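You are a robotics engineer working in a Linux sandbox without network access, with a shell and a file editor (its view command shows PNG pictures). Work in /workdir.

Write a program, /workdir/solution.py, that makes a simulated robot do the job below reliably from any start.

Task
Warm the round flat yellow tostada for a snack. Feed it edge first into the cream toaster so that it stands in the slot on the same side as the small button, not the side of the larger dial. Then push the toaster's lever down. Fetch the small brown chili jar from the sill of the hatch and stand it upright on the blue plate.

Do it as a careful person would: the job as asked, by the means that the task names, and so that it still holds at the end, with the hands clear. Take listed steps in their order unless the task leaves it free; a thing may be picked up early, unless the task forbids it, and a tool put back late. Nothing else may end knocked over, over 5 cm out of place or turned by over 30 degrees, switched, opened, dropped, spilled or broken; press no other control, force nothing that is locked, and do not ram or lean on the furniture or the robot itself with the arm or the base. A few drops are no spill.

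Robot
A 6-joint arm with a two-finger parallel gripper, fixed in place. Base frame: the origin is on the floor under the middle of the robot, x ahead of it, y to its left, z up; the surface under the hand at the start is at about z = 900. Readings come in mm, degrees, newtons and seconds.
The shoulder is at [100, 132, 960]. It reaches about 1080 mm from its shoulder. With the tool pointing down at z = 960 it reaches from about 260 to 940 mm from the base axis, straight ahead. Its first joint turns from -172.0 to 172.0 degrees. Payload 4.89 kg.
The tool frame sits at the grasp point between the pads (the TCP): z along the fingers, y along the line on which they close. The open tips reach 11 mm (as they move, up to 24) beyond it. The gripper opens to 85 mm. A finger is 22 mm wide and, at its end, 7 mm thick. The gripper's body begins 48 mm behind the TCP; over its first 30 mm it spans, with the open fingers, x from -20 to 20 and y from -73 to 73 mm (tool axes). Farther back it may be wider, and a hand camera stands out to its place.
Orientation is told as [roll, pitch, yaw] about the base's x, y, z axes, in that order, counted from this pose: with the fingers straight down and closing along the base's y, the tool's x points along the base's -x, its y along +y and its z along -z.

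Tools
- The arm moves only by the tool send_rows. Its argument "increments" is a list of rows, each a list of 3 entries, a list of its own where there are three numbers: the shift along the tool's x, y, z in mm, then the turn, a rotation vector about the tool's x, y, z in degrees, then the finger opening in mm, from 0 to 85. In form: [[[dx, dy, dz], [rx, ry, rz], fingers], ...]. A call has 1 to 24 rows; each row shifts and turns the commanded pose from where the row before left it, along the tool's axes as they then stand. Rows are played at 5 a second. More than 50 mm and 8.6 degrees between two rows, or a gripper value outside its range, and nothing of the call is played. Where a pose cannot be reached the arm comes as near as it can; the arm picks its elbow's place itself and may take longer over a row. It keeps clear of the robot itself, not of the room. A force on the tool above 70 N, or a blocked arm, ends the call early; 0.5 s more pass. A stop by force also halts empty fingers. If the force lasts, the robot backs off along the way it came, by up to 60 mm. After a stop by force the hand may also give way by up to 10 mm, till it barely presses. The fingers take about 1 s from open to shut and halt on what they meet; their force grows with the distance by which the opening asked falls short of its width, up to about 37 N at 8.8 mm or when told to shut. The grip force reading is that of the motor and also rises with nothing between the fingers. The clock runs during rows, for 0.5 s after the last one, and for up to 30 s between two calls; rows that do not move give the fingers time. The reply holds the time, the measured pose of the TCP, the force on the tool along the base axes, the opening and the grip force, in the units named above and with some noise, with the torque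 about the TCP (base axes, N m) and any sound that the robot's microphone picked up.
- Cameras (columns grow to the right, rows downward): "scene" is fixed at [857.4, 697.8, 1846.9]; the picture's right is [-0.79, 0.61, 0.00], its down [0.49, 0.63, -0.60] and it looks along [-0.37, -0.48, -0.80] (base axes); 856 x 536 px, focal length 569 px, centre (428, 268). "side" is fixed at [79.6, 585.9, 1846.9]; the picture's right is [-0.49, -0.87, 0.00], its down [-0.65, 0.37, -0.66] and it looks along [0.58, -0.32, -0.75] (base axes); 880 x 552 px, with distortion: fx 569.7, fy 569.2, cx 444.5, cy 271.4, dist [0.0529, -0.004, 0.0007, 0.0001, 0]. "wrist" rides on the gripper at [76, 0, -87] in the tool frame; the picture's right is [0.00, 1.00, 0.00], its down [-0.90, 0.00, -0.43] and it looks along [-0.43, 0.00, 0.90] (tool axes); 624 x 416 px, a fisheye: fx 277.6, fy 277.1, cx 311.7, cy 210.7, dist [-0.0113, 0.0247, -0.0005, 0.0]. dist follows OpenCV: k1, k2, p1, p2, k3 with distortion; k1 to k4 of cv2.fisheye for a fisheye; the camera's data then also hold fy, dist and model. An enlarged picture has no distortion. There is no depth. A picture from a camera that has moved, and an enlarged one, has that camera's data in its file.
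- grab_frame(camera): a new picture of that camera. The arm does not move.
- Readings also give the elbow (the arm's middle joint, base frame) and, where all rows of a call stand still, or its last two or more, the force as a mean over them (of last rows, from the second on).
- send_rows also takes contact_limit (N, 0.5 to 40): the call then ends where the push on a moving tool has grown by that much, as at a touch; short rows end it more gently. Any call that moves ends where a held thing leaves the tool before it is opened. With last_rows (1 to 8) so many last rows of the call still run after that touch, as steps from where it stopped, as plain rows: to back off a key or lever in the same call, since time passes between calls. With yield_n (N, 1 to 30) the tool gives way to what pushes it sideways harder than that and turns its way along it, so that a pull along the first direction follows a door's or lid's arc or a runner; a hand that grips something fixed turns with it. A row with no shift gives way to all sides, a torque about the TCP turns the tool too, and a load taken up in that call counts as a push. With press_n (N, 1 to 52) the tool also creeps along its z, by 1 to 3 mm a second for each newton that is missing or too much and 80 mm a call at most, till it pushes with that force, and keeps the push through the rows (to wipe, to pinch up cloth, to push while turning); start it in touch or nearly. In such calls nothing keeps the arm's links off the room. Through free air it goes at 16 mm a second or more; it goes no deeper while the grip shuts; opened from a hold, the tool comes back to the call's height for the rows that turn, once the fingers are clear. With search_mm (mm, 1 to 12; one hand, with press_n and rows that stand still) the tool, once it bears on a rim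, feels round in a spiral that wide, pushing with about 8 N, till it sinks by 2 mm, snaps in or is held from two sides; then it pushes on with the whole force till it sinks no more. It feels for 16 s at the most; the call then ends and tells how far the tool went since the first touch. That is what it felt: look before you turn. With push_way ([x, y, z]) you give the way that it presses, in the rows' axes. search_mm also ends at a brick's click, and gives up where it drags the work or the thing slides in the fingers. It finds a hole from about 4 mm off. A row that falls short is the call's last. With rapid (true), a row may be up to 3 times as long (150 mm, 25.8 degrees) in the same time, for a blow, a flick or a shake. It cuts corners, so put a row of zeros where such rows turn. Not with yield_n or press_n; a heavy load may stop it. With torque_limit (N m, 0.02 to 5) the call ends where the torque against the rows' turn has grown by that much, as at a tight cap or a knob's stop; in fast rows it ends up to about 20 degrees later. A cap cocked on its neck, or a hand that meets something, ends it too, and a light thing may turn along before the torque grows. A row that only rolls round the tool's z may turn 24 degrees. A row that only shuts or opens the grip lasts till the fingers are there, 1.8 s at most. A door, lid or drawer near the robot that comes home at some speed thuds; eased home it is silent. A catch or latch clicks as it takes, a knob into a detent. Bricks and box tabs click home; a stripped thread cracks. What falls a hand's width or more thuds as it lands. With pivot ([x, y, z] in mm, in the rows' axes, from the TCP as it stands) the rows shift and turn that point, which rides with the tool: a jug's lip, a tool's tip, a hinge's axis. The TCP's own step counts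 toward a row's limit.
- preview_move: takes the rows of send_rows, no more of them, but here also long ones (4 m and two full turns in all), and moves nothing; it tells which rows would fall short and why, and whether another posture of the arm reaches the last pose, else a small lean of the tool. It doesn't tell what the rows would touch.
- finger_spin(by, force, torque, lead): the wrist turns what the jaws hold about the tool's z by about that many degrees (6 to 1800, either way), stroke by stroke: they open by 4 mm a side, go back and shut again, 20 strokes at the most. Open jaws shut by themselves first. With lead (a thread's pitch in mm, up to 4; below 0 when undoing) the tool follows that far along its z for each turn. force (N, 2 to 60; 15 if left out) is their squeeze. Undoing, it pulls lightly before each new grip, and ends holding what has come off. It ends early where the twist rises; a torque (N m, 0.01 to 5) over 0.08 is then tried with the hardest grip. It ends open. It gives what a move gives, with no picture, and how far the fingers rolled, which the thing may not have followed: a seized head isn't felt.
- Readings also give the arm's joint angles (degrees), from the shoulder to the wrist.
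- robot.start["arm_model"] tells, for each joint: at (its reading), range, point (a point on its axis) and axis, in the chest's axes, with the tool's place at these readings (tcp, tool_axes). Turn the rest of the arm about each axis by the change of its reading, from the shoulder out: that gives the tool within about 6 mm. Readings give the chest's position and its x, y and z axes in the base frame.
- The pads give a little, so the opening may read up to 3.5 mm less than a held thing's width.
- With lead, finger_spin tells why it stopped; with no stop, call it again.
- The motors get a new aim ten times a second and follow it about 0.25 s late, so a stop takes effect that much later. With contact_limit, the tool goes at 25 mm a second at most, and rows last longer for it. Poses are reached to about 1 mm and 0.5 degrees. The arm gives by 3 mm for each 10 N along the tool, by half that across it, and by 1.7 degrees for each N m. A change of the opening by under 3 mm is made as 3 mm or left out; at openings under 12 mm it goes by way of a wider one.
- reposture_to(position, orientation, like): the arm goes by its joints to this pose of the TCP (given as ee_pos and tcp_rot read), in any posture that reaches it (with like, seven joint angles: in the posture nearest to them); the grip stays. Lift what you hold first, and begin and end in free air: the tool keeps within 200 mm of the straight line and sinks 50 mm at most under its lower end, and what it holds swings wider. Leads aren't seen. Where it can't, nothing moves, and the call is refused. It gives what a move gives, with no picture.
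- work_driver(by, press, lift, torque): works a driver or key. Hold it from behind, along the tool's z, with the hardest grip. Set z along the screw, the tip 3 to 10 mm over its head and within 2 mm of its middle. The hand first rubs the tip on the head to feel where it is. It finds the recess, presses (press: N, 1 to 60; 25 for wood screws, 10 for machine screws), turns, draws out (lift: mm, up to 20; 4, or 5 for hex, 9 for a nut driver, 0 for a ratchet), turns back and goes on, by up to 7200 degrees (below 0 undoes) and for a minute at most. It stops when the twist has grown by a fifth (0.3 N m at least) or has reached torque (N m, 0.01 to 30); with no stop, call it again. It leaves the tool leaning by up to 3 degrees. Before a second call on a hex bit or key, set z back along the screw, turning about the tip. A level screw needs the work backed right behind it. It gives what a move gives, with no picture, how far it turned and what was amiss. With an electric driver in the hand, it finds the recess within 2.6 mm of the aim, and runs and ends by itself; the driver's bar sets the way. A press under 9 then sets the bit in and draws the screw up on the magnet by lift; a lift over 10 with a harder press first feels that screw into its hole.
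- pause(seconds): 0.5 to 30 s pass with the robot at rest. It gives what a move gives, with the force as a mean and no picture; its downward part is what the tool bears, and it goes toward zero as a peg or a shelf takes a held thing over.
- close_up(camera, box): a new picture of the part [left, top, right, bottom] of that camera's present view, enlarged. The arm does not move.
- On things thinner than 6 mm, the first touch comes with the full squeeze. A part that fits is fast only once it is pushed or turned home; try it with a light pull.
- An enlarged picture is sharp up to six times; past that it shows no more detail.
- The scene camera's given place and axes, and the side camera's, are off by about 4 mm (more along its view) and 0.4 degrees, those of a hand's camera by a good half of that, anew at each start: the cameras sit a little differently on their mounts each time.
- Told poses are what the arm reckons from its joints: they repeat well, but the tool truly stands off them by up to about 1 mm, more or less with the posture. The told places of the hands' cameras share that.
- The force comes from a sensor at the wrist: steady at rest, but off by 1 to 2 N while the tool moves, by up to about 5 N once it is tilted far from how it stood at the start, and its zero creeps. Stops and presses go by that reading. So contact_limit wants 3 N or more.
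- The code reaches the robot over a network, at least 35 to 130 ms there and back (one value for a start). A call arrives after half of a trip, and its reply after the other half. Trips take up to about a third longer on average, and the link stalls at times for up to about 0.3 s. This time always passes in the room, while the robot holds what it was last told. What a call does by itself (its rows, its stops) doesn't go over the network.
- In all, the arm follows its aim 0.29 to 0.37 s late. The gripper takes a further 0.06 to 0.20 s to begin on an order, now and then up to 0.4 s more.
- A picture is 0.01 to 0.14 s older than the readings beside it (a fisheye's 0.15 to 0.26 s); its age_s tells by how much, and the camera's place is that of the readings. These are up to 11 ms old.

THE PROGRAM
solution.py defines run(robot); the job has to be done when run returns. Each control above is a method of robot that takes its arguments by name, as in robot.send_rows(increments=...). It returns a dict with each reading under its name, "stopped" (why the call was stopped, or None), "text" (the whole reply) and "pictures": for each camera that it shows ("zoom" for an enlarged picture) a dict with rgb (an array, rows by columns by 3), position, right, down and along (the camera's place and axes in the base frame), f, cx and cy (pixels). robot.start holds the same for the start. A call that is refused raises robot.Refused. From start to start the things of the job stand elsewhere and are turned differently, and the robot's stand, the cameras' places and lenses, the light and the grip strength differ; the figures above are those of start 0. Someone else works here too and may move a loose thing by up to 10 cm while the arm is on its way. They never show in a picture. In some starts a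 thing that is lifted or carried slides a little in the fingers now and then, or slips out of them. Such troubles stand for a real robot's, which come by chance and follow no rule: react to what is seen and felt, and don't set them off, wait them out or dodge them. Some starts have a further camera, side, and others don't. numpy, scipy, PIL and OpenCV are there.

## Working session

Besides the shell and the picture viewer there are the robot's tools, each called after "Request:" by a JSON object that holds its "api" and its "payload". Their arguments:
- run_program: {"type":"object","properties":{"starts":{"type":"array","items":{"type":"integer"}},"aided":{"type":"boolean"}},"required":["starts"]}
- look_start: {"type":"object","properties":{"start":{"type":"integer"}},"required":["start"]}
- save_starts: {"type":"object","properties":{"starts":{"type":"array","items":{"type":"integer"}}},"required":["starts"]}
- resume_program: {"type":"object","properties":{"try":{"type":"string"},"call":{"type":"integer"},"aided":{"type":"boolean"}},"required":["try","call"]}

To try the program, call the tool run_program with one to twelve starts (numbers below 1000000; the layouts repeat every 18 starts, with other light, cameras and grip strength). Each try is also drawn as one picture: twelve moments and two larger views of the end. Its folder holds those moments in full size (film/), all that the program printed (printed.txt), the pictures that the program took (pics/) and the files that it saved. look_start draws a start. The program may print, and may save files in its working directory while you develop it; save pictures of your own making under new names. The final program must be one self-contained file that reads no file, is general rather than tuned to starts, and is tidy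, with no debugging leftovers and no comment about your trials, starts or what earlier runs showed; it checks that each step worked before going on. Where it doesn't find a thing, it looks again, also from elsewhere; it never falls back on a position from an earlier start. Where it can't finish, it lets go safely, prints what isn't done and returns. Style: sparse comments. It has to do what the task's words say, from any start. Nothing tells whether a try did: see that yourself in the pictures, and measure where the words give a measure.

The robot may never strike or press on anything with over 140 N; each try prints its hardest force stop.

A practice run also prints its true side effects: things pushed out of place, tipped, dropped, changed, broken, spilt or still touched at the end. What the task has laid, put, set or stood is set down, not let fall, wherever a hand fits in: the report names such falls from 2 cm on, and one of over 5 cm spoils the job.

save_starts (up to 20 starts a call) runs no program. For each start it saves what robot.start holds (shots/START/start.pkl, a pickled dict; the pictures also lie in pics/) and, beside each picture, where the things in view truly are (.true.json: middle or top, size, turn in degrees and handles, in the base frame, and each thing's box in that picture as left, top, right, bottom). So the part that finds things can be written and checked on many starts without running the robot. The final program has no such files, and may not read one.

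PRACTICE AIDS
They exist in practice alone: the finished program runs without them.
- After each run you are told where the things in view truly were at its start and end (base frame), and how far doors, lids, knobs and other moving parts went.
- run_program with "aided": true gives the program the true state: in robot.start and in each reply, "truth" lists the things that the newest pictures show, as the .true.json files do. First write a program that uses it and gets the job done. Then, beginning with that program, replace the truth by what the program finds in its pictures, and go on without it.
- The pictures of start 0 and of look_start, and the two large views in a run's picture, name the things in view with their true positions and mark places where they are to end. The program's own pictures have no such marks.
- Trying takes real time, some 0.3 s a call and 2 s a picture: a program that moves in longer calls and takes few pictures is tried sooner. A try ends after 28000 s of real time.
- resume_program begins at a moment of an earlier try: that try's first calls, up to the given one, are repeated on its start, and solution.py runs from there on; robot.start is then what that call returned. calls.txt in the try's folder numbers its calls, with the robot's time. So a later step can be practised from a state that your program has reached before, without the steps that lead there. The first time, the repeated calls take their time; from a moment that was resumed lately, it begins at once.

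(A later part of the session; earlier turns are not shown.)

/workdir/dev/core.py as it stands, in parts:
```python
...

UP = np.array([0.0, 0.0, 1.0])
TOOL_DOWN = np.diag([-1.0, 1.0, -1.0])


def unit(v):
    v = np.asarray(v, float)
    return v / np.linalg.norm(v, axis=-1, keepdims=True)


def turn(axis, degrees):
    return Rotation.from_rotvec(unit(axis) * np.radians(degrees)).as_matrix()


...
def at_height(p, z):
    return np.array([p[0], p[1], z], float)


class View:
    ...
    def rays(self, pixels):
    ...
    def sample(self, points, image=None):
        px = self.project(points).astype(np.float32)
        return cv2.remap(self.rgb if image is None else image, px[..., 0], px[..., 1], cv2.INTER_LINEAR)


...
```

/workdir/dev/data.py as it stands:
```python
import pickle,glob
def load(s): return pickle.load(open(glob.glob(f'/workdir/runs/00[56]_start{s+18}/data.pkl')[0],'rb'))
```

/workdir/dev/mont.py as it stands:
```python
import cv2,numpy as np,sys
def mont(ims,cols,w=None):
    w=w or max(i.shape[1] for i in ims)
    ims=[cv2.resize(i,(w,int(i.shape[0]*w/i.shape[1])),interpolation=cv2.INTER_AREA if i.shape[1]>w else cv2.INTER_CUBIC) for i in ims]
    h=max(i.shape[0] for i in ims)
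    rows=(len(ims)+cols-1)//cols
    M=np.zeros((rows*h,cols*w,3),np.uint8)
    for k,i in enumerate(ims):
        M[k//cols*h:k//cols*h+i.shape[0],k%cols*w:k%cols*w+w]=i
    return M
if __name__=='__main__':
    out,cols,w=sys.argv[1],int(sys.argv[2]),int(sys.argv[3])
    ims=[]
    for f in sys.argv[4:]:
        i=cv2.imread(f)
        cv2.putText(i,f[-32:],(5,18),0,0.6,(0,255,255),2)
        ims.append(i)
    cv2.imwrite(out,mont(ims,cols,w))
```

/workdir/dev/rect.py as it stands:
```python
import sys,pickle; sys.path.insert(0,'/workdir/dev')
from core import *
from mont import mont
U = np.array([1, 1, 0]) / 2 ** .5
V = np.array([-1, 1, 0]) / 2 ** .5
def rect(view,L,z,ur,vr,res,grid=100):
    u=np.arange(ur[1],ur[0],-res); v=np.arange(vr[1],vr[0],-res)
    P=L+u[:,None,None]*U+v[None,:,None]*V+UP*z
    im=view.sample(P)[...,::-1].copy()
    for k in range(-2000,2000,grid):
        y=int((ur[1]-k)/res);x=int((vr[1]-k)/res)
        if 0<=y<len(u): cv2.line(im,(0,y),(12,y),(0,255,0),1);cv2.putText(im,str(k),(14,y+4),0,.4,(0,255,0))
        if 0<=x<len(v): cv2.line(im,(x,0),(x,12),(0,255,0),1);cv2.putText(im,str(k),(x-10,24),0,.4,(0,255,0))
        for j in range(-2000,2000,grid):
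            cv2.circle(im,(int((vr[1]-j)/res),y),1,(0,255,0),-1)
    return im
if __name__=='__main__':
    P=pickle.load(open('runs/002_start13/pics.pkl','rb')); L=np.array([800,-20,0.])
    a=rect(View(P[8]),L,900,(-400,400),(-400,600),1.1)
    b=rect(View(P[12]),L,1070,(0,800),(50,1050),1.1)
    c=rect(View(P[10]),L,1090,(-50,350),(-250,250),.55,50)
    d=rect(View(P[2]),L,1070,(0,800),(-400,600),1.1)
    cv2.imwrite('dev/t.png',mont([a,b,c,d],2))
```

View /workdir/dev/t.png

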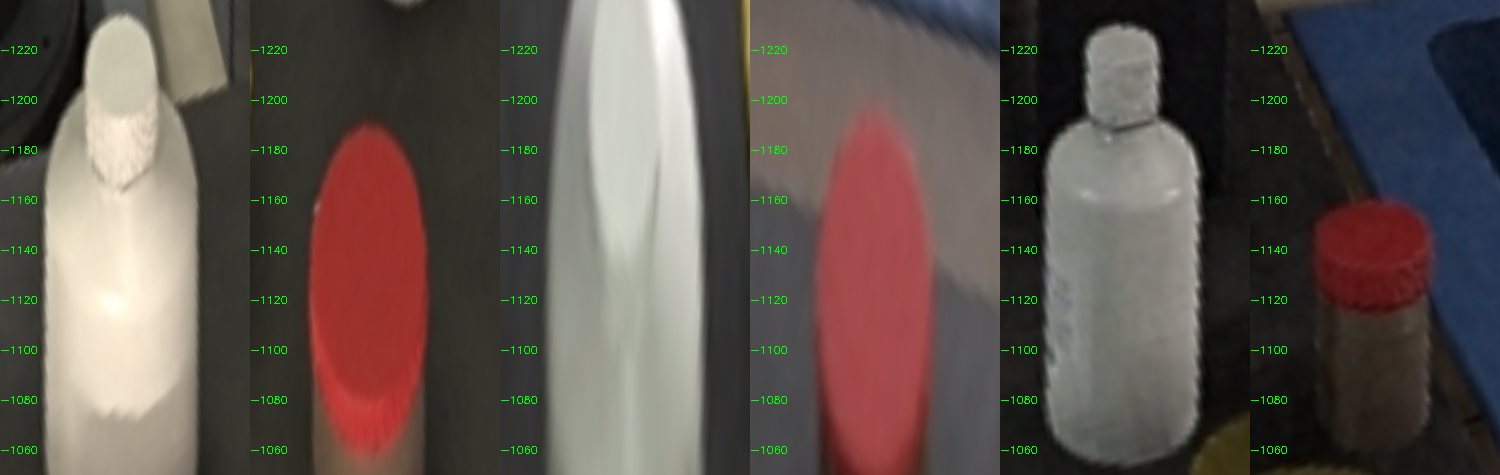

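```bash
cd /workdir
cat > dev/see.py <<'E'


def tones(rgb):
    return np.log(np.asarray(rgb, np.float32) + 10)


def brightness(rgb):
    return tones(rgb).mean(-1)


def yellowness(rgb):
    t = tones(rgb)
    return 1.4 * t[..., 0] - t[..., 2]


def blueness(rgb):
    t = tones(rgb)
    return t[..., 2] - t[..., 0]


def grid(origin, a, b, a_values, b_values):
    return origin + a_values[:, None, None] * a + b_values[None, :, None] * b


def level_grid(centre, half, step):
    values = np.arange(-half, half + step / 2, step)
    return grid(centre, AHEAD, LEFT, values, values)


def summits(score, count, spacing):
    peaks = np.argwhere((score == ndimage.maximum_filter(score, spacing)) & (score > 0))
    return sorted(map(tuple, peaks), key=lambda p: -score[p])[:count]


def fit_rim(view, centre, radius, tint):
    angles = np.radians(np.arange(0, 360, 4))
    spokes = np.column_stack([np.cos(angles), np.sin(angles), 0 * angles])
    for slack in (14, 6):
        radii = radius + np.arange(-slack, slack, 0.5)
        profile = tint(view.sample(centre + spokes[:, None] * radii[:, None]))
        fall = -ndimage.gaussian_filter1d(profile, 2.5, axis=1, order=1, mode="nearest")
        rim = (centre + spokes * radii[fall.argmax(1), None])[fall.max(1) > 0.012, :2]
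        if len(rim) < 30:
            return None
        fit = optimize.least_squares(lambda x: np.linalg.norm(rim - x[:2], axis=1) - x[2],
                                     [*centre[:2], radius], loss="cauchy", f_scale=1.0)
        centre = at_height(fit.x, centre[2])
    share = np.sum(abs(fit.fun) < 1 + radius / 70) / len(angles)
    return (share, centre) if share > 0.55 and abs(fit.x[2] / radius - 1) < 0.06 else None


def find_disc(view, near, half, radius, tint):
    step = radius / 14
    points = level_grid(near, half + 1.4 * radius, step)
    shade = np.clip(tint(view.sample(points)), *np.percentile(tint(view.rgb), [50, 100]))
    r = np.hypot(*np.mgrid[-19:20, -19:20]) / 14
    inside, around = r < 0.93, (r > 1.07) & (r < 1.35)
    score = cv2.filter2D(shade.astype(np.float32), -1, inside / inside.sum() - around / around.sum())
    score[np.linalg.norm(points - near, axis=-1) > half] = 0
    fits = [fit_rim(view, points[p], radius, tint) for p in summits(score - 0.08, 6, 15)]
    fits = [f for f in fits if f]
    return max(fits, key=lambda f: f[0])[1] if fits else None


def spot_toaster(view, near, half):
    step = 5.0
    values = np.arange(-half, half, step)
    best = (0.0, None, None)
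    for yaw in range(0, 180, 5):
        axis = turn(UP, yaw) @ AHEAD
        points = grid(near, axis, np.cross(UP, axis), values, values)
        light = brightness(view.sample(points))

        def patch(length, width, along, across):
            mean = cv2.blur(light, (round(width / step), round(length / step)))
            return np.roll(mean, (-round(along / step), -round(across / step)), (0, 1))

        shell = [patch(55, 5, a, s * (COVER[1] + 9)) for s in (1, -1) for a in (-55, 0, 55)]
        shell += [patch(5, 65, s * (COVER[0] + 12), 0) for s in (1, -1)]
        slots = [patch(45, 15, a, s * SLOT_OFFSET) for s in (1, -1) for a in (-45, 0, 45)]
        score = (np.min(shell, 0) + np.mean(shell, 0) - np.max(slots, 0) - np.mean(slots, 0)) / 2
        k = np.unravel_index(score.argmax(), score.shape)
        if score[k] > best[0]:
            best = (score[k], points[k], axis)
    return best


def fit_cover(view, centre, axis):
    along, across = np.linspace(-0.9, 0.9, 40) * COVER[0], np.linspace(-0.85, 0.85, 24) * COVER[1]

    def mismatch(x, gap):
        a = turn(UP, x[2]) @ axis
        b = np.cross(UP, a)
        c = centre + x[0] * axis + x[1] * np.cross(UP, axis)
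        total = 0
        for out, run, half, spread in ((a, b, COVER[0], across), (b, a, COVER[1], along)):
            for s in (1, -1):
                t = tones(view.sample(grid(c, s * out, run, half + np.array([-gap, gap, gap + 4]), spread)))
                shell = np.median(t[2], axis=0)
                off = np.minimum(np.linalg.norm(t - shell, axis=-1), 0.8)
                total += off[1].mean() - off[0].mean()
        return total / 4

    starts = [(u, v, w) for u in range(-15, 16, 5) for v in range(-12, 13, 4) for w in (-5, 0, 5)]
    x = np.array(min(starts, key=lambda s: mismatch(s, 4.0)), float)
    for gap in (3.0, 1.5):
        fit = optimize.minimize(mismatch, x, (gap,), "Nelder-Mead",
                                options=dict(initial_simplex=x + gap * np.eye(4, 3), xatol=0.1, fatol=1e-3))
        x = fit.x
    return -fit.fun, centre + x[0] * axis + x[1] * np.cross(UP, axis), turn(UP, x[2]) @ axis


def dark_marks(view, origin, side, heights, half):
    points = grid(origin, UP, side, heights, np.arange(-half, half + 1.0))
    light = brightness(view.sample(points))
    labels, count = ndimage.label(light < np.percentile(light, 60) - 0.6)
    marks = [points[labels == k] for k in range(1, count + 1)]
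    return sorted(((len(m), m.mean(0)) for m in marks), key=lambda m: -m[0])


def find_edge(view, near, inward, span):
    offsets = np.arange(-span, span, 1.0)
    best = None
    for yaw in np.arange(-8, 8.1, 0.5):
        normal = turn(UP, yaw) @ inward
        points = grid(near, normal, np.cross(UP, normal), offsets, np.arange(-170, 171, 4.0))
        rgb = view.sample(points)
        rise = ndimage.gaussian_filter1d(tones(rgb)[..., 0], 1.5, axis=0, order=1)
        rise[ndimage.minimum_filter1d(rgb.max(-1), 9, axis=0) == 0] = 0
        score = np.median(rise, axis=1)
        if best is None or score.max() > best[0]:
            best = (score.max(), near + offsets[score.argmax()] * normal, normal)
    score, point, normal = best
    outside = (point - view.pos) @ normal
    if score < 0.08 or outside < 5:
        return None
    return point + normal * outside * WORKTOP_THICKNESS / (view.pos[2] - point[2]), normal
E
python3 - <<'E'
s=open('/workdir/dev/core.py').read()
s=s.replace('''UP = np.array([0.0, 0.0, 1.0])
''','''AHEAD, LEFT, UP = np.eye(3)
''').replace('''TOOL_DOWN = np.diag([-1.0, 1.0, -1.0])
''','''TOOL_DOWN = np.diag([-1.0, 1.0, -1.0])
COVER = (91.0, 52.0)
SLOT_OFFSET = 28.0
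WORKTOP_THICKNESS = 35.0
''')
open('/workdir/dev/core.py','w').write(s)
E
cat > dev/t3.py <<'E'
import sys,time; sys.path.insert(0,'/workdir/dev')
exec(open('dev/core.py').read()+open('dev/see.py').read())
from data import load
U = np.array([1, 1, 0]) / 2 ** .5
V = np.array([-1, 1, 0]) / 2 ** .5
def e(p,t): return '  None   ' if p is None else '%4.1f,%4.1f'%((p-t)@U,(p-t)@V)
for s in range(18):
    D=load(s);T=D['T'];L=at_height(T['toaster lever']['handles'][0],0); o=[]
    for n in ('s1','s2','edge'): o.append(e(find_disc(View(D[n]),np.array([600,0,905.]),500,58,yellowness),T['dry tostada']['centre']))
    o.append('|')
    for n in ('s1','s2'): o.append(e(find_disc(View(D[n]),np.array([600,0,924.]),500,110,blueness),T['lunch plate']['centre']))
    o.append('|')
    for n in ('s1','s2'):
        sc,c,a=spot_toaster(View(D[n]),np.array([700,0,1090.]),450); o.append('%.2f %s %d'%(sc,e(c,L+150*U),np.degrees(np.arctan2(a[1],a[0]))))
    sc,c,a=fit_cover(View(D['top']),c,a); o.append('| %.2f %s %.1f'%(sc,e(c,L+150*U),np.degrees(np.arctan2(a[1],a[0]))))
    m=dark_marks(View(D['front']),at_height(c-143*a,900),np.cross(UP,a),np.arange(20,62.),58)
    o.append(str([(n,int((p-L)@V),int(p[2])) for n,p in m[:3]]))
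    r=find_edge(View(D['edge']),at_height(T['dry tostada']['centre'],900),U,300)
    o.append('None' if r is None else '%.1f %.1f'%((r[0]-L)@U,np.degrees(np.arctan2(r[1][1],r[1][0]))))
    print(s,*o)
E
time python3 dev/t3.py
```

```text
0 -6.8, 2.3 -6.2, 2.6 -4.3,-3.4 | -7.5, 2.0 -6.0, 2.1 | 2.70 -7.1,-0.1 45 2.37  1.2, 0.7 40 | 0.36 -5.2,-4.7 44.9 [(1559, -13, 932), (131, 26, 948)] -279.6 45.0
1 -2.5,-3.3   None    -2.0,-4.3 | -5.0,-2.2 -3.0,-3.4 | 2.70 -11.9, 0.1 45 2.58 -6.9, 0.1 45 | 0.25 -2.6,-7.2 48.2 [(1609, -14, 931), (130, 25, 951)] -275.9 45.0
2 -1.4, 4.1 -0.5, 4.1 -3.4, 2.8 | -3.1, 4.4 -1.8, 3.8 | 2.66 -6.6, 4.9 45 2.37  3.4,-0.1 45 | 0.34 -3.8, 2.3 44.6 [(1623, -5, 932), (127, 32, 948)] -277.2 44.5
3  1.1,-1.2  1.4,-1.6  1.1,-0.9 | -1.6, 0.1 -1.1,-1.1 | 2.73 -2.1,-0.1 45 2.37 11.2,-0.1 40 | 0.27  1.1,-5.7 47.7 [(1550, -13, 931), (120, 27, 950)] -273.9 45.5
4  5.6, 0.8  6.1,-0.5  3.2, 2.1 |  3.5, 1.4  4.7,-0.3 | 2.66 13.1, 0.1 45 2.53  5.4,-0.7 50 | 0.35  7.8, 2.0 44.5 [(1263, -11, 931), (141, 32, 943)] -269.8 45.5
5 -7.3,-0.8 -6.2, 0.8 -3.4,-3.7 | -7.5,-1.2 -5.6,-0.7 | 2.71 -12.1,-5.1 45 2.39  2.9,-5.1 45 | 0.39 -5.3,-5.0 44.7 [(1647, -12, 932), (140, 25, 948)] -278.6 45.0
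6 -4.0,-4.5 -5.0,-3.4 -0.2,-3.6 | -5.2,-2.2 -5.1,-2.0 | 2.53 -1.9,-4.9 45 2.51  3.1,-4.9 45 | 0.33 -3.1,-5.6 44.9 [(1704, -11, 932), (114, 25, 949)] -276.2 45.0
7  0.5,-1.9 -0.2, 0.1  3.9, 1.3 |  1.5, 1.3  1.4, 2.0 | 2.57  2.7,-5.4 45 2.26 12.7,-5.4 45 | 0.44  0.2,-1.4 44.7 [(1793, -8, 932), (139, 30, 950)] -273.6 44.5
8  3.1,-4.2  2.1,-5.6  3.1, 1.6 | -1.6,-2.5 -1.0,-4.7 | 2.75  7.9,-5.1 45 2.38 12.9,-0.1 45 | 0.39  1.5,-2.0 45.4 [(1725, -9, 932), (132, 28, 949)] -272.3 45.5
9 -5.0, 5.3 -3.3, 4.6 -6.8, 1.3 | -7.8, 4.5 -5.3, 3.6 | 2.64 -17.1, 4.9 45 2.29  1.6, 5.7 40 | 0.36 -5.6, 1.5 44.8 [(1426, -8, 931), (133, 30, 946)] -280.1 45.0
10 -4.9, 3.0 -3.3, 2.1 -7.2,-2.5 | -4.4, 0.3   None    | 2.66 -12.1, 4.9 45 2.37  2.9, 4.9 45 | 0.48 -4.9,-1.7 45.0 [(1526, -11, 931), (136, 27, 947)] -279.5 44.5
11  0.7, 2.1  2.1, 1.1 -1.1, 1.1 | -1.4, 1.3 -0.0,-0.1 | 2.76 -6.6,-0.1 45 2.46  1.9, 1.4 40 | 0.37 -1.3, 1.6 44.4 [(1683, -6, 932), (140, 30, 948)] -274.4 45.0
12  1.6,-0.7  1.4,-0.8  1.6,-0.2 |  0.6, 0.5 -0.0,-0.1 | 2.67  3.4,-0.1 45 2.45  6.9, 0.9 40 | 0.40 -0.7,-1.7 45.4 [(1796, -9, 932), (131, 28, 950), (1, 52, 922)] -273.0 45.5
13 -6.5, 9.8 -4.7, 8.1 -7.8, 0.5 | -6.9, 6.6 -4.7, 5.8 | 2.78 -16.6, 9.9 45 2.42  2.4, 6.3 40 | 0.39 -5.4, 1.2 45.2 [(1492, -9, 931), (141, 29, 946)] -279.6 45.0
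14 -1.3, 1.5  0.2,-0.8 -3.9,-3.1 | -6.7,-0.1 -4.2,-2.8 | 2.68 -1.9, 5.1 45 2.51 -11.9, 0.1 45 | 0.46 -3.3,-1.4 45.0 [(1477, -11, 931), (128, 26, 946)] -277.8 45.0
15 -1.0, 5.7  0.2, 4.1 -4.6, 0.3 | -3.6, 3.1 -1.6, 1.8 | 2.62 -12.1, 4.9 45 2.40  2.9,-0.1 45 | 0.48 -3.1, 0.1 44.4 [(1494, -9, 931), (140, 29, 946)] -277.6 45.0
16 -6.0, 2.8 -5.5, 2.2 -4.0,-0.6 | -7.2, 3.5 -6.8, 2.2 | 2.64 -6.6,-0.1 45 2.39  1.9, 1.4 40 | 0.41 -5.6,-3.5 45.0 [(1653, -10, 931), (143, 27, 948), (1, 48, 920)] -277.9 45.0
17  1.1,-2.1  1.6,-0.7  2.6,-0.8 |  0.7,-1.7  1.3,-0.8 | 2.73  7.9,-5.1 45 2.28 12.9,-0.1 45 | 0.39 -0.3,-2.5 44.4 [(1669, -10, 932), (133, 28, 949)] -273.5 45.0
real	0m12.468s
user	0m12.305s
sys	0m0.234s
```

```bash
cd /workdir; cat > dev/t4.py <<'E'
import sys,time,itertools; sys.path.insert(0,'/workdir/dev')
exec(open('dev/core.py').read()+open('dev/see.py').read())
from data import load
U = np.array([1, 1, 0]) / 2 ** .5
V = np.array([-1, 1, 0]) / 2 ** .5
def e(p,t): return '  None   ' if p is None else '%4.1f,%4.1f'%((p-t)@U,(p-t)@V)
def calibrate(views):
    sift=cv2.SIFT_create(1500,contrastThreshold=0.015)
    F=[]
    for v in views:
        k,d=sift.detectAndCompute(cv2.cvtColor(v.rgb,cv2.COLOR_RGB2GRAY),None)
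        F.append((v.rays([p.pt for p in k])@v.axes.T,d))
    pairs=[]
    for i,j in itertools.combinations(range(len(views)),2):
        m=np.array([(a.queryIdx,a.trainIdx) for a,b in cv2.BFMatcher().knnMatch(F[i][1],F[j][1],2) if a.distance<.75*b.distance]).reshape(-1,2)
        a,b=F[i][0][m[:,0]],F[j][0][m[:,1]]
        ok=np.linalg.norm(a-b,axis=1)>.02
        pairs.append((views[i],views[j],a[ok],b[ok]))
    def res(x):
        R=Rotation.from_rotvec(x[3:],degrees=True).as_matrix(); o=[]
        for v,w,a,b in pairs:
            t=unit(w.pos+x[:3]@w.axes-v.pos-x[:3]@v.axes)
            a,b=a@R.T@v.axes,b@R.T@w.axes
            o.append(np.cross(a,b)@t/np.sqrt(np.sum(np.cross(a,t)**2+np.cross(b,t)**2,1))*277)
        return np.concatenate(o)
    ok=abs(res(np.zeros(6)))<6
    x=np.zeros(6)
    for sc in (1.5,.4):
        f=optimize.least_squares(lambda x:np.r_[res(x)[ok],x/[8,8,10,.8,.8,.8]],x,loss='cauchy',f_scale=sc);x=f.x
    return x,ok.sum(),np.median(abs(f.fun))
def fix(pic,x):
    v=View(pic); v.pos=v.pos+x[:3]@v.axes; v.axes=Rotation.from_rotvec(x[3:],degrees=True).as_matrix().T@v.axes; return v
for s in range(18):
    D=load(s);T=D['T'];L=at_height(T['toaster lever']['handles'][0],0); o=[]
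    x,n,m=calibrate([View(D['start']['pictures']['wrist'])]+[View(D[n]) for n in ('s1','s2','top','front','edge','sill','st1')])
    o.append('%s %d %.2f'%(x.round(1),n,m))
    for n in ('s1','s2','edge'): o.append(e(find_disc(fix(D[n],x),np.array([600,0,905.]),500,58,yellowness),T['dry tostada']['centre']))
    sc,c,a=fit_cover(fix(D['top'],x),at_height(L+150*U,1090),U); o.append('| %.2f %s %.1f'%(sc,e(c,L+150*U),np.degrees(np.arctan2(a[1],a[0]))))
    r=find_edge(fix(D['edge'],x),at_height(T['dry tostada']['centre'],900),U,300)
    o.append('None' if r is None else '%.1f %.1f'%((r[0]-L)@U,np.degrees(np.arctan2(r[1][1],r[1][0]))))
    print(s,*o)
E
time python3 dev/t4.py
```

```text
0 [ 2.3  2.2  2.6 -0.2  0.1 -0.1] 764 0.24 -0.9, 0.9 -0.6, 0.7 -0.0,-0.1 | 0.35 -1.2,-1.9 45.1 -275.4 45.0
1 [ 1.2  1.1 -1.9  0.1  0.3 -0.1] 568 0.33 -0.9,-0.3   None    -1.8,-1.0 | 0.33 -2.0,-2.4 45.1 -276.0 45.0
2 [-2.3 -1.   1.3  0.1 -0.  -0.1] 410 0.36 -4.1, 3.7 -3.0, 3.2 -5.7, 0.3 | 0.38 -4.8, 0.2 44.6 -278.2 45.0
3 [-1.   4.5 -1.5  0.1  0.1  0.3] 429 0.40  2.5,-3.2  2.6,-2.9  5.8,-0.6 | 0.39  4.5,-3.3 44.2 -270.0 45.0
4 [-0.1 -3.3 -4.9 -0.1 -0.4 -0.1] 474 0.34 -1.3,-0.8 -1.2,-0.4  0.1,-0.5 | 0.44 -0.6,-0.6 45.1 -273.8 45.5
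5 [ 1.2  2.5  1.1 -0.   0.3 -0.2] 502 0.24 -1.2,-0.1 -1.0, 0.5 -0.5, 0.0 | 0.41 -1.7,-2.0 45.0 -275.6 45.0
6 [2.5 0.  3.2 0.1 0.1 0.1] 521 0.28 -1.7, 0.4 -1.4, 0.6 -2.6,-0.8 | 0.24 -2.5,-1.9 45.1 -276.3 45.0
7 [-1.4 -2.   3.7  0.1  0.1 -0.1] 609 0.24 -1.7, 0.5 -1.4, 0.9 -1.1, 0.4 | 0.47 -1.7,-1.3 44.9 -275.7 45.0
8 [ 0.3 -0.1 -3.7  0.2 -0.1  0.5] 599 0.44 -1.5,-2.0 -1.6,-1.6  1.9, 0.1 | 0.40 -0.9,-2.1 44.8 -274.5 45.0
9 [-2.2  2.8 -0.9 -0.2  0.1  0. ] 499 0.33 -2.1, 0.6 -1.2, 0.6 -0.9, 0.6 | 0.44 -2.1,-1.1 45.0 -276.0 45.0
10 [ 0.1  4.6 -4.5 -0.   0.  -0.1] 471 0.28 -1.9,-2.5 -2.2,-1.9  0.2,-1.5 | 0.38 -2.2,-3.2 45.0 -275.5 45.0
11 [-0.3  1.5 -3.8  0.2 -0.1 -0.1] 408 0.29 -1.2, 1.3 -1.1, 0.9 -0.8, 0.7 | 0.37 -1.1,-5.9 45.7 -274.4 45.0
12 [-0.3 -2.1  3.3  0.2  0.   0.1] 483 0.35 -0.4, 3.7  0.8, 2.3 -2.1,-0.9 | 0.38 -2.7,-0.2 45.2 -275.1 45.0
13 [-0.3  1.   0.5 -0.4  0.  -0.1] 518 0.31 -2.1, 4.2 -1.0, 3.4 -2.6, 0.7 | 0.24 -3.5,-3.2 49.0 -276.4 45.0
14 [ 1.1  2.4 -6.4 -0.1  0.   0.1] 557 0.26 -1.0,-0.1 -0.9,-0.5 -0.8,-0.9 | 0.31 -2.2,-2.7 45.1 -275.6 45.5
15 [ 0.4  0.8 -1.1 -0.2 -0.2  0. ] 468 0.30 -0.7, 1.6  0.1, 1.2 -1.7,-0.6 | 0.40 -1.9,-0.8 44.7 -275.5 45.0
16 [ 3.4 -0.8  4.4 -0.  -0.1  0.1] 417 0.26 -4.3, 5.8 -2.5, 4.4 -5.6, 1.6 | 0.44 -5.3, 1.4 45.2 -277.9 45.0
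17 [-0.7 -0.8  0.9  0.1 -0.  -0.3] 629 0.26 -0.3,-1.7 -0.0,-1.3  0.3,-1.6 | 0.33 -1.1,-3.4 45.1 -274.5 45.0
real	0m28.501s
user	0m36.881s
sys	0m1.442s
```

```bash
cd /workdir; cat > dev/t5.py <<'E'
from rect import *
from data import load
ims=[]
for s in (1,6,11,13,3,14):
    D=load(s);L=at_height(D['T']['toaster lever']['handles'][0],0)
    ims.append(rect(View(D['top']),L,1090,(0,290),(-90,90),.6,1000))
for s in (1,6,11,13,3,14):
    D=load(s);L=at_height(D['T']['toaster lever']['handles'][0],0)
    P=L+8*U+np.arange(1110,880,-.6)[:,None,None]*UP+np.arange(90,-90,-.6)[None,:,None]*V
    ims.append(View(D['front']).sample(P)[...,::-1].copy())
cv2.imwrite('dev/t.png',mont(ims,6)[:870])
E
python3 dev/t5.py
```

```text
(no output)
```

View /workdir/dev/t.png

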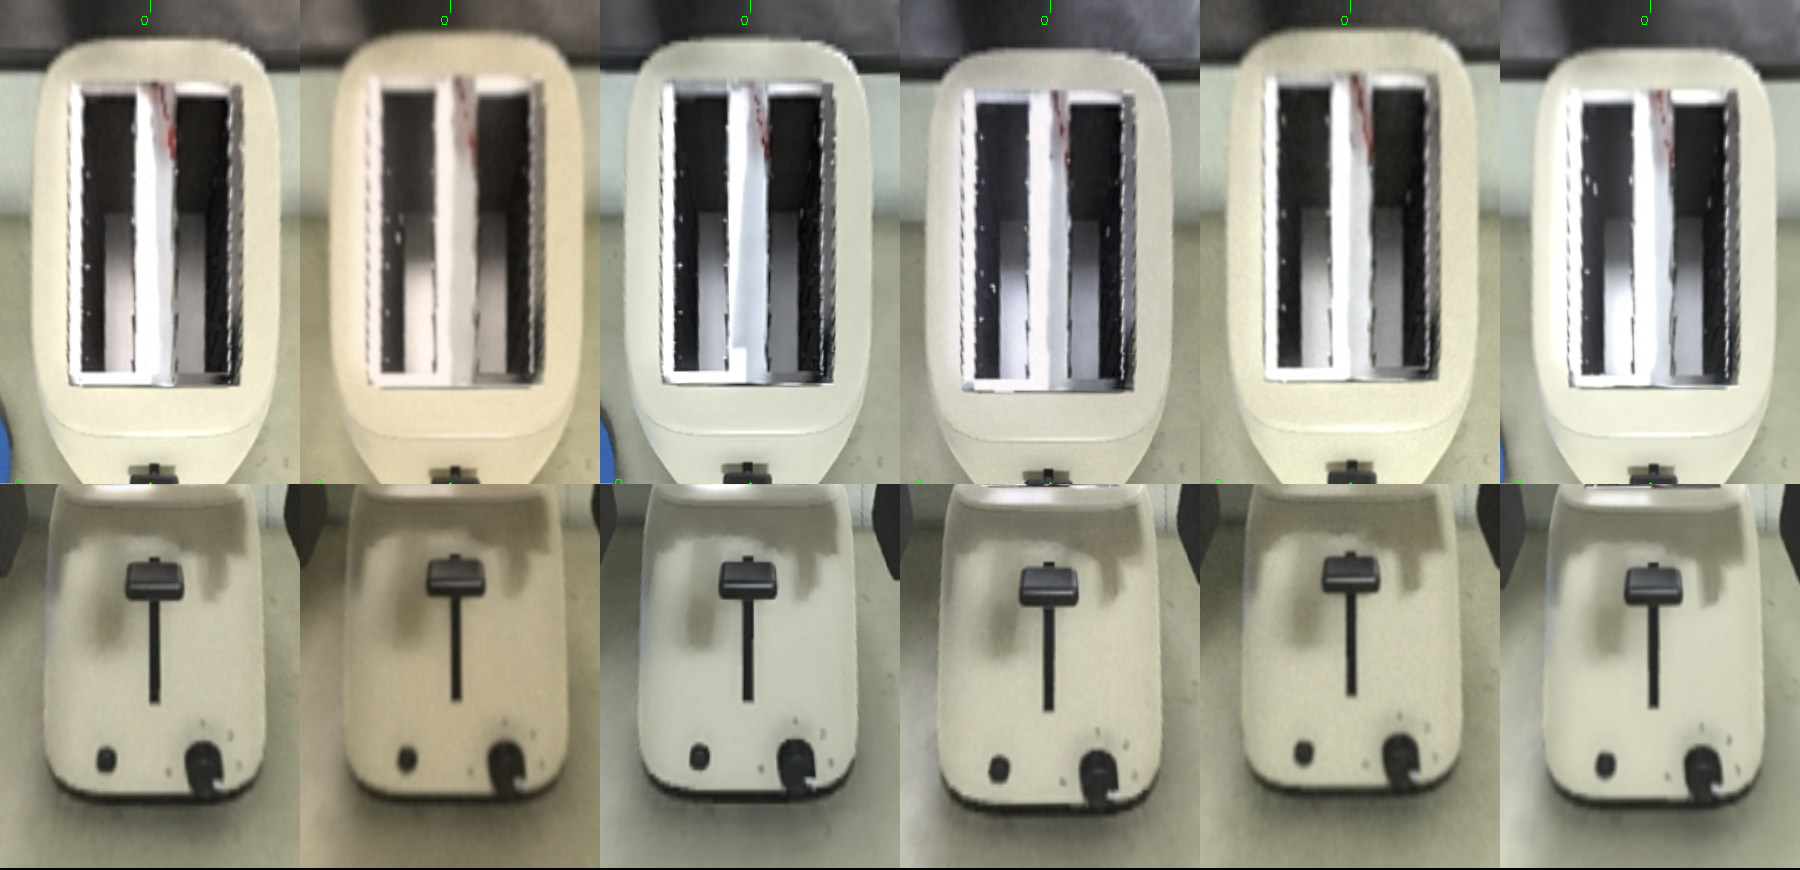

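```bash
cd /workdir; ls . dev runs | head -150; cat dev/core.py dev/motion0.py
```

```text
.:
dev
pics
runs
shots
solution.py
start0

dev:
cloud1.npy
cloud13.npy
cloud14.npy
cloud2.npy
cloud3.npy
cloud7.npy
core.py
data.py
handpic.py
m_scene_a.png
m_scene_b.png
m_side_a.png
m_side_b.png
m_wrist_a.png
m_wrist_b.png
mont.py
motion0.py
plan0.py
plan1.py
rect.py
see.py
stereo.py
summ.py
summ2.py
t.png
t2.py
t3.py
t4.py
t5.py
t_kin.py
truths.py
x1.py
x2.py
x3.py
x4.py
x5.py
xh.py

runs:
002_start13
003_start4
004_start7
005_start18
005_start19
005_start20
005_start21
005_start22
005_start23
005_start24
005_start25
005_start26
006_start27
006_start28
006_start29
006_start30
006_start31
006_start32
006_start33
006_start34
006_start35
007_start8
import cv2
import numpy as np
from scipy import ndimage, optimize
from scipy.spatial.transform import Rotation

AHEAD, LEFT, UP = np.eye(3)
TOOL_DOWN = np.diag([-1.0, 1.0, -1.0])
COVER = (91.0, 52.0)
SLOT_OFFSET = 28.0
WORKTOP_THICKNESS = 35.0


def unit(v):
    v = np.asarray(v, float)
    return v / np.linalg.norm(v, axis=-1, keepdims=True)


def turn(axis, degrees):
    return Rotation.from_rotvec(unit(axis) * np.radians(degrees)).as_matrix()


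def frame(z, x_hint):
    z = unit(z)
    y = unit(np.cross(z, x_hint))
    return np.column_stack([np.cross(y, z), y, z])


def at_height(p, z):
    return np.array([p[0], p[1], z], float)


class View:
    def __init__(self, picture):
        self.rgb = np.asarray(picture["rgb"])
        self.pos = np.array(picture["position"], float)
        self.axes = unit([picture["right"], picture["down"], picture["along"]])
        self.f = np.array([picture["f"], picture.get("fy") or picture["f"]], float)
        self.c = np.array([picture["cx"], picture["cy"]], float)
        self.model = picture.get("model")
        self.dist = np.array(picture["dist"], float) if self.model else None

    def project(self, points):
        p = (np.asarray(points, float) - self.pos) @ self.axes.T
        x, y, z = p[..., 0], p[..., 1], p[..., 2]
        if self.model == "fisheye":
            r = np.maximum(np.hypot(x, y), 1e-9)
            t = np.arctan2(r, z)
            s = t * np.polyval([*self.dist[::-1], 1], t * t) / r
            x, y = x * s, y * s
        else:
            z = np.maximum(z, 1e-3)
            x, y = x / z, y / z
            if self.model:
                k1, k2, p1, p2, k3 = self.dist
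                r2 = np.minimum(x * x + y * y, 2.0)
                s = np.polyval([k3, k2, k1, 1], r2)
                x, y = (x * s + 2 * p1 * x * y + p2 * (r2 + 2 * x * x),
                        y * s + p1 * (r2 + 2 * y * y) + 2 * p2 * x * y)
        return np.stack([x, y], -1) * self.f + self.c

    def rays(self, pixels):
        m = (np.asarray(pixels, float) - self.c) / self.f
        if self.model == "fisheye":
            r = np.maximum(np.linalg.norm(m, axis=-1, keepdims=True), 1e-9)
            t = r.copy()
            for _ in range(10):
                t = r / np.polyval([*self.dist[::-1], 1], t * t)
            d = np.concatenate([m / r * np.sin(t), np.cos(t)], -1)
        else:
            if self.model:
                m = cv2.undistortPoints(m.reshape(-1, 1, 2), np.eye(3), self.dist).reshape(m.shape)
            d = unit(np.concatenate([m, np.ones_like(m[..., :1])], -1))
        return d @ self.axes

    def on_level(self, pixels, z):
        d = self.rays(pixels)
        return self.pos + d * ((z - self.pos[2]) / np.minimum(d[..., 2:], -1e-3))

    def sample(self, points, image=None):
        px = self.project(points).astype(np.float32)
        return cv2.remap(self.rgb if image is None else image, px[..., 0], px[..., 1], cv2.INTER_LINEAR)


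class Kinematics:
    def __init__(self, start):
        m = start["arm_model"]
        real = [i for i, a in enumerate(m["axis"]) if any(a)]
        chest = np.array(start["chest position"], float)
        self.real = real
        self.q0 = np.array(m["at"], float)[real]
        self.limits = np.array(m["range"], float)[real]
        self.points = np.array(m["point"], float)[real] + chest
        self.axes = unit(np.array(m["axis"], float)[real])
        self.tcp = np.array(m["tcp"], float) + chest
        self.tool = Rotation.from_matrix(np.array(m["tool_axes"], float).T).as_matrix()
        side = self.axes[1]
        flat = self.points - np.outer((self.points - self.points[0]) @ side, side)
        self.base = self.points[0]
        self.upper = np.linalg.norm(flat[2] - flat[1])
        self.fore = np.linalg.norm(flat[3] - flat[2])
        self.offset = (self.points[4] - self.base) @ side
        self.link = (self.points[4] - self.tcp) @ self.axes[4]
        self.hand = (self.tcp - self.points[4]) @ self.axes[5]
        self.zero = np.zeros(6)
        self.zero = self.q0 - self.inverse(self.tcp, self.tool, -1e9)

    def forward(self, q):
        R, t, joints = np.eye(3), np.zeros(3), []
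        for point, axis, angle in zip(self.points, self.axes, q - self.q0):
            joints.append(R @ point + t)
            step = turn(axis, angle)
            t = t + R @ (point - step @ point)
            R = R @ step
        return R @ self.tcp + t, R @ self.tool, np.array(joints)

    def inverse(self, p, R, margin=4.0):
        z = R[:, 2]
        w = p - self.hand * z - self.base
        rho = np.hypot(w[0], w[1])
        if rho < self.offset + 20:
            return None
        q1 = np.arctan2(w[1], w[0]) - np.arcsin(self.offset / rho)
        out = np.array([np.cos(q1), np.sin(q1), 0])
        side = np.array([-out[1], out[0], 0])
        n = unit(np.cross(side, z))
        w = w + self.link * n
        r, h = w @ out, w[2]
        c = (r * r + h * h - self.upper ** 2 - self.fore ** 2) / (2 * self.upper * self.fore)
        if abs(c) >= 1:
            return None
        q3 = np.arccos(c)
        q2 = np.arctan2(r, h) - np.arctan2(self.fore * np.sin(q3), self.upper + self.fore * c)
        q4 = q2 + q3 + np.arctan2(-n[2], -n @ out)
        q5 = np.arccos(z @ side)
        q6 = np.arctan2(-n @ R[:, 1], n @ R[:, 0])
        q = np.degrees([q1, q2, q3, q4, q5, q6]) + self.zero
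        middle = self.limits.mean(1)
        q = (q - middle + 180) % 360 - 180 + middle
        if np.any(q < self.limits[:, 0] + margin) or np.any(q > self.limits[:, 1] - margin):
            return None
        return q


class Arm:
    def __init__(self, robot):
        self.robot = robot
        self.kin = Kinematics(robot.start)
        self.grip = 85.0
        self.note(robot.start)

    def note(self, reply):
        self.reply = reply
        self.p = np.array(reply["ee_pos"], float)
        self.R = Rotation.from_euler("xyz", reply["tcp_rot"], degrees=True).as_matrix() @ TOOL_DOWN
        self.q = np.array(reply["joint angles"], float)[self.kin.real]
        self.force = np.array(reply["force"], float)
        self.gap = float(reply["finger_gap"])
        return reply

    def play(self, poses, **options):
        while poses:
            p, R, rows = self.p, self.R, []
            for p1, R1 in poses[:24]:
                spin = Rotation.from_matrix(R.T @ R1).as_rotvec(degrees=True)
                rows.append([(R.T @ (p1 - p)).tolist(), spin.tolist(), self.grip])
                p, R = p1, R1
            poses = poses[24:]
            if self.note(self.robot.send_rows(increments=rows, **options))["stopped"]:
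                return False
        return True

    def line(self, p, R=None, step=30.0, angle=6.0, **options):
        R = self.R if R is None else R
        spin = Rotation.from_matrix(R @ self.R.T).as_rotvec()
        n = int(max(np.linalg.norm(p - self.p) / step, np.degrees(np.linalg.norm(spin)) / angle)) + 1
        return self.play([(self.p + (p - self.p) * t, Rotation.from_rotvec(spin * t).as_matrix() @ self.R)
                          for t in np.arange(1, n + 1) / n], **options)

    def swing(self, p, R):
        q = self.kin.inverse(p, R)
        n = 2
        while True:
            poses = [self.kin.forward(self.q + (q - self.q) * t)[:2] for t in np.arange(n + 1) / n]
            if all(np.linalg.norm(a[0] - b[0]) < 40 and np.trace(a[1].T @ b[1]) > 1 + 2 * np.cos(np.radians(7))
                   for a, b in zip(poses, poses[1:])):
                return self.play(poses[1:-1] + [(p, R)])
            n += 1

    def fingers(self, opening, rows=1):
        self.grip = float(opening)
        self.note(self.robot.send_rows(increments=[[[0, 0, 0], [0, 0, 0], self.grip]] * rows))


CAM_AT = np.array([76.0, 0, -87])
CAM_AXES = np.array([[0, 1, 0], [-0.902, 0, -0.432], [-0.432, 0, 0.902]])


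def aim(eye, target, down_hint):
    along = unit(np.asarray(target, float) - eye)
    right = unit(np.cross(down_hint, along))
    R = np.column_stack([right, np.cross(along, right), along]) @ unit(CAM_AXES)
    return eye - R @ CAM_AT, R

import pickle
U = np.array([1, 1, 0]) / 2 ** .5
V = np.array([-1, 1, 0]) / 2 ** .5
def W(u, v, z): return U * u + V * v + UP * z
def keep(name, obj): pickle.dump(obj, open(name + ".pkl", "wb"))
```

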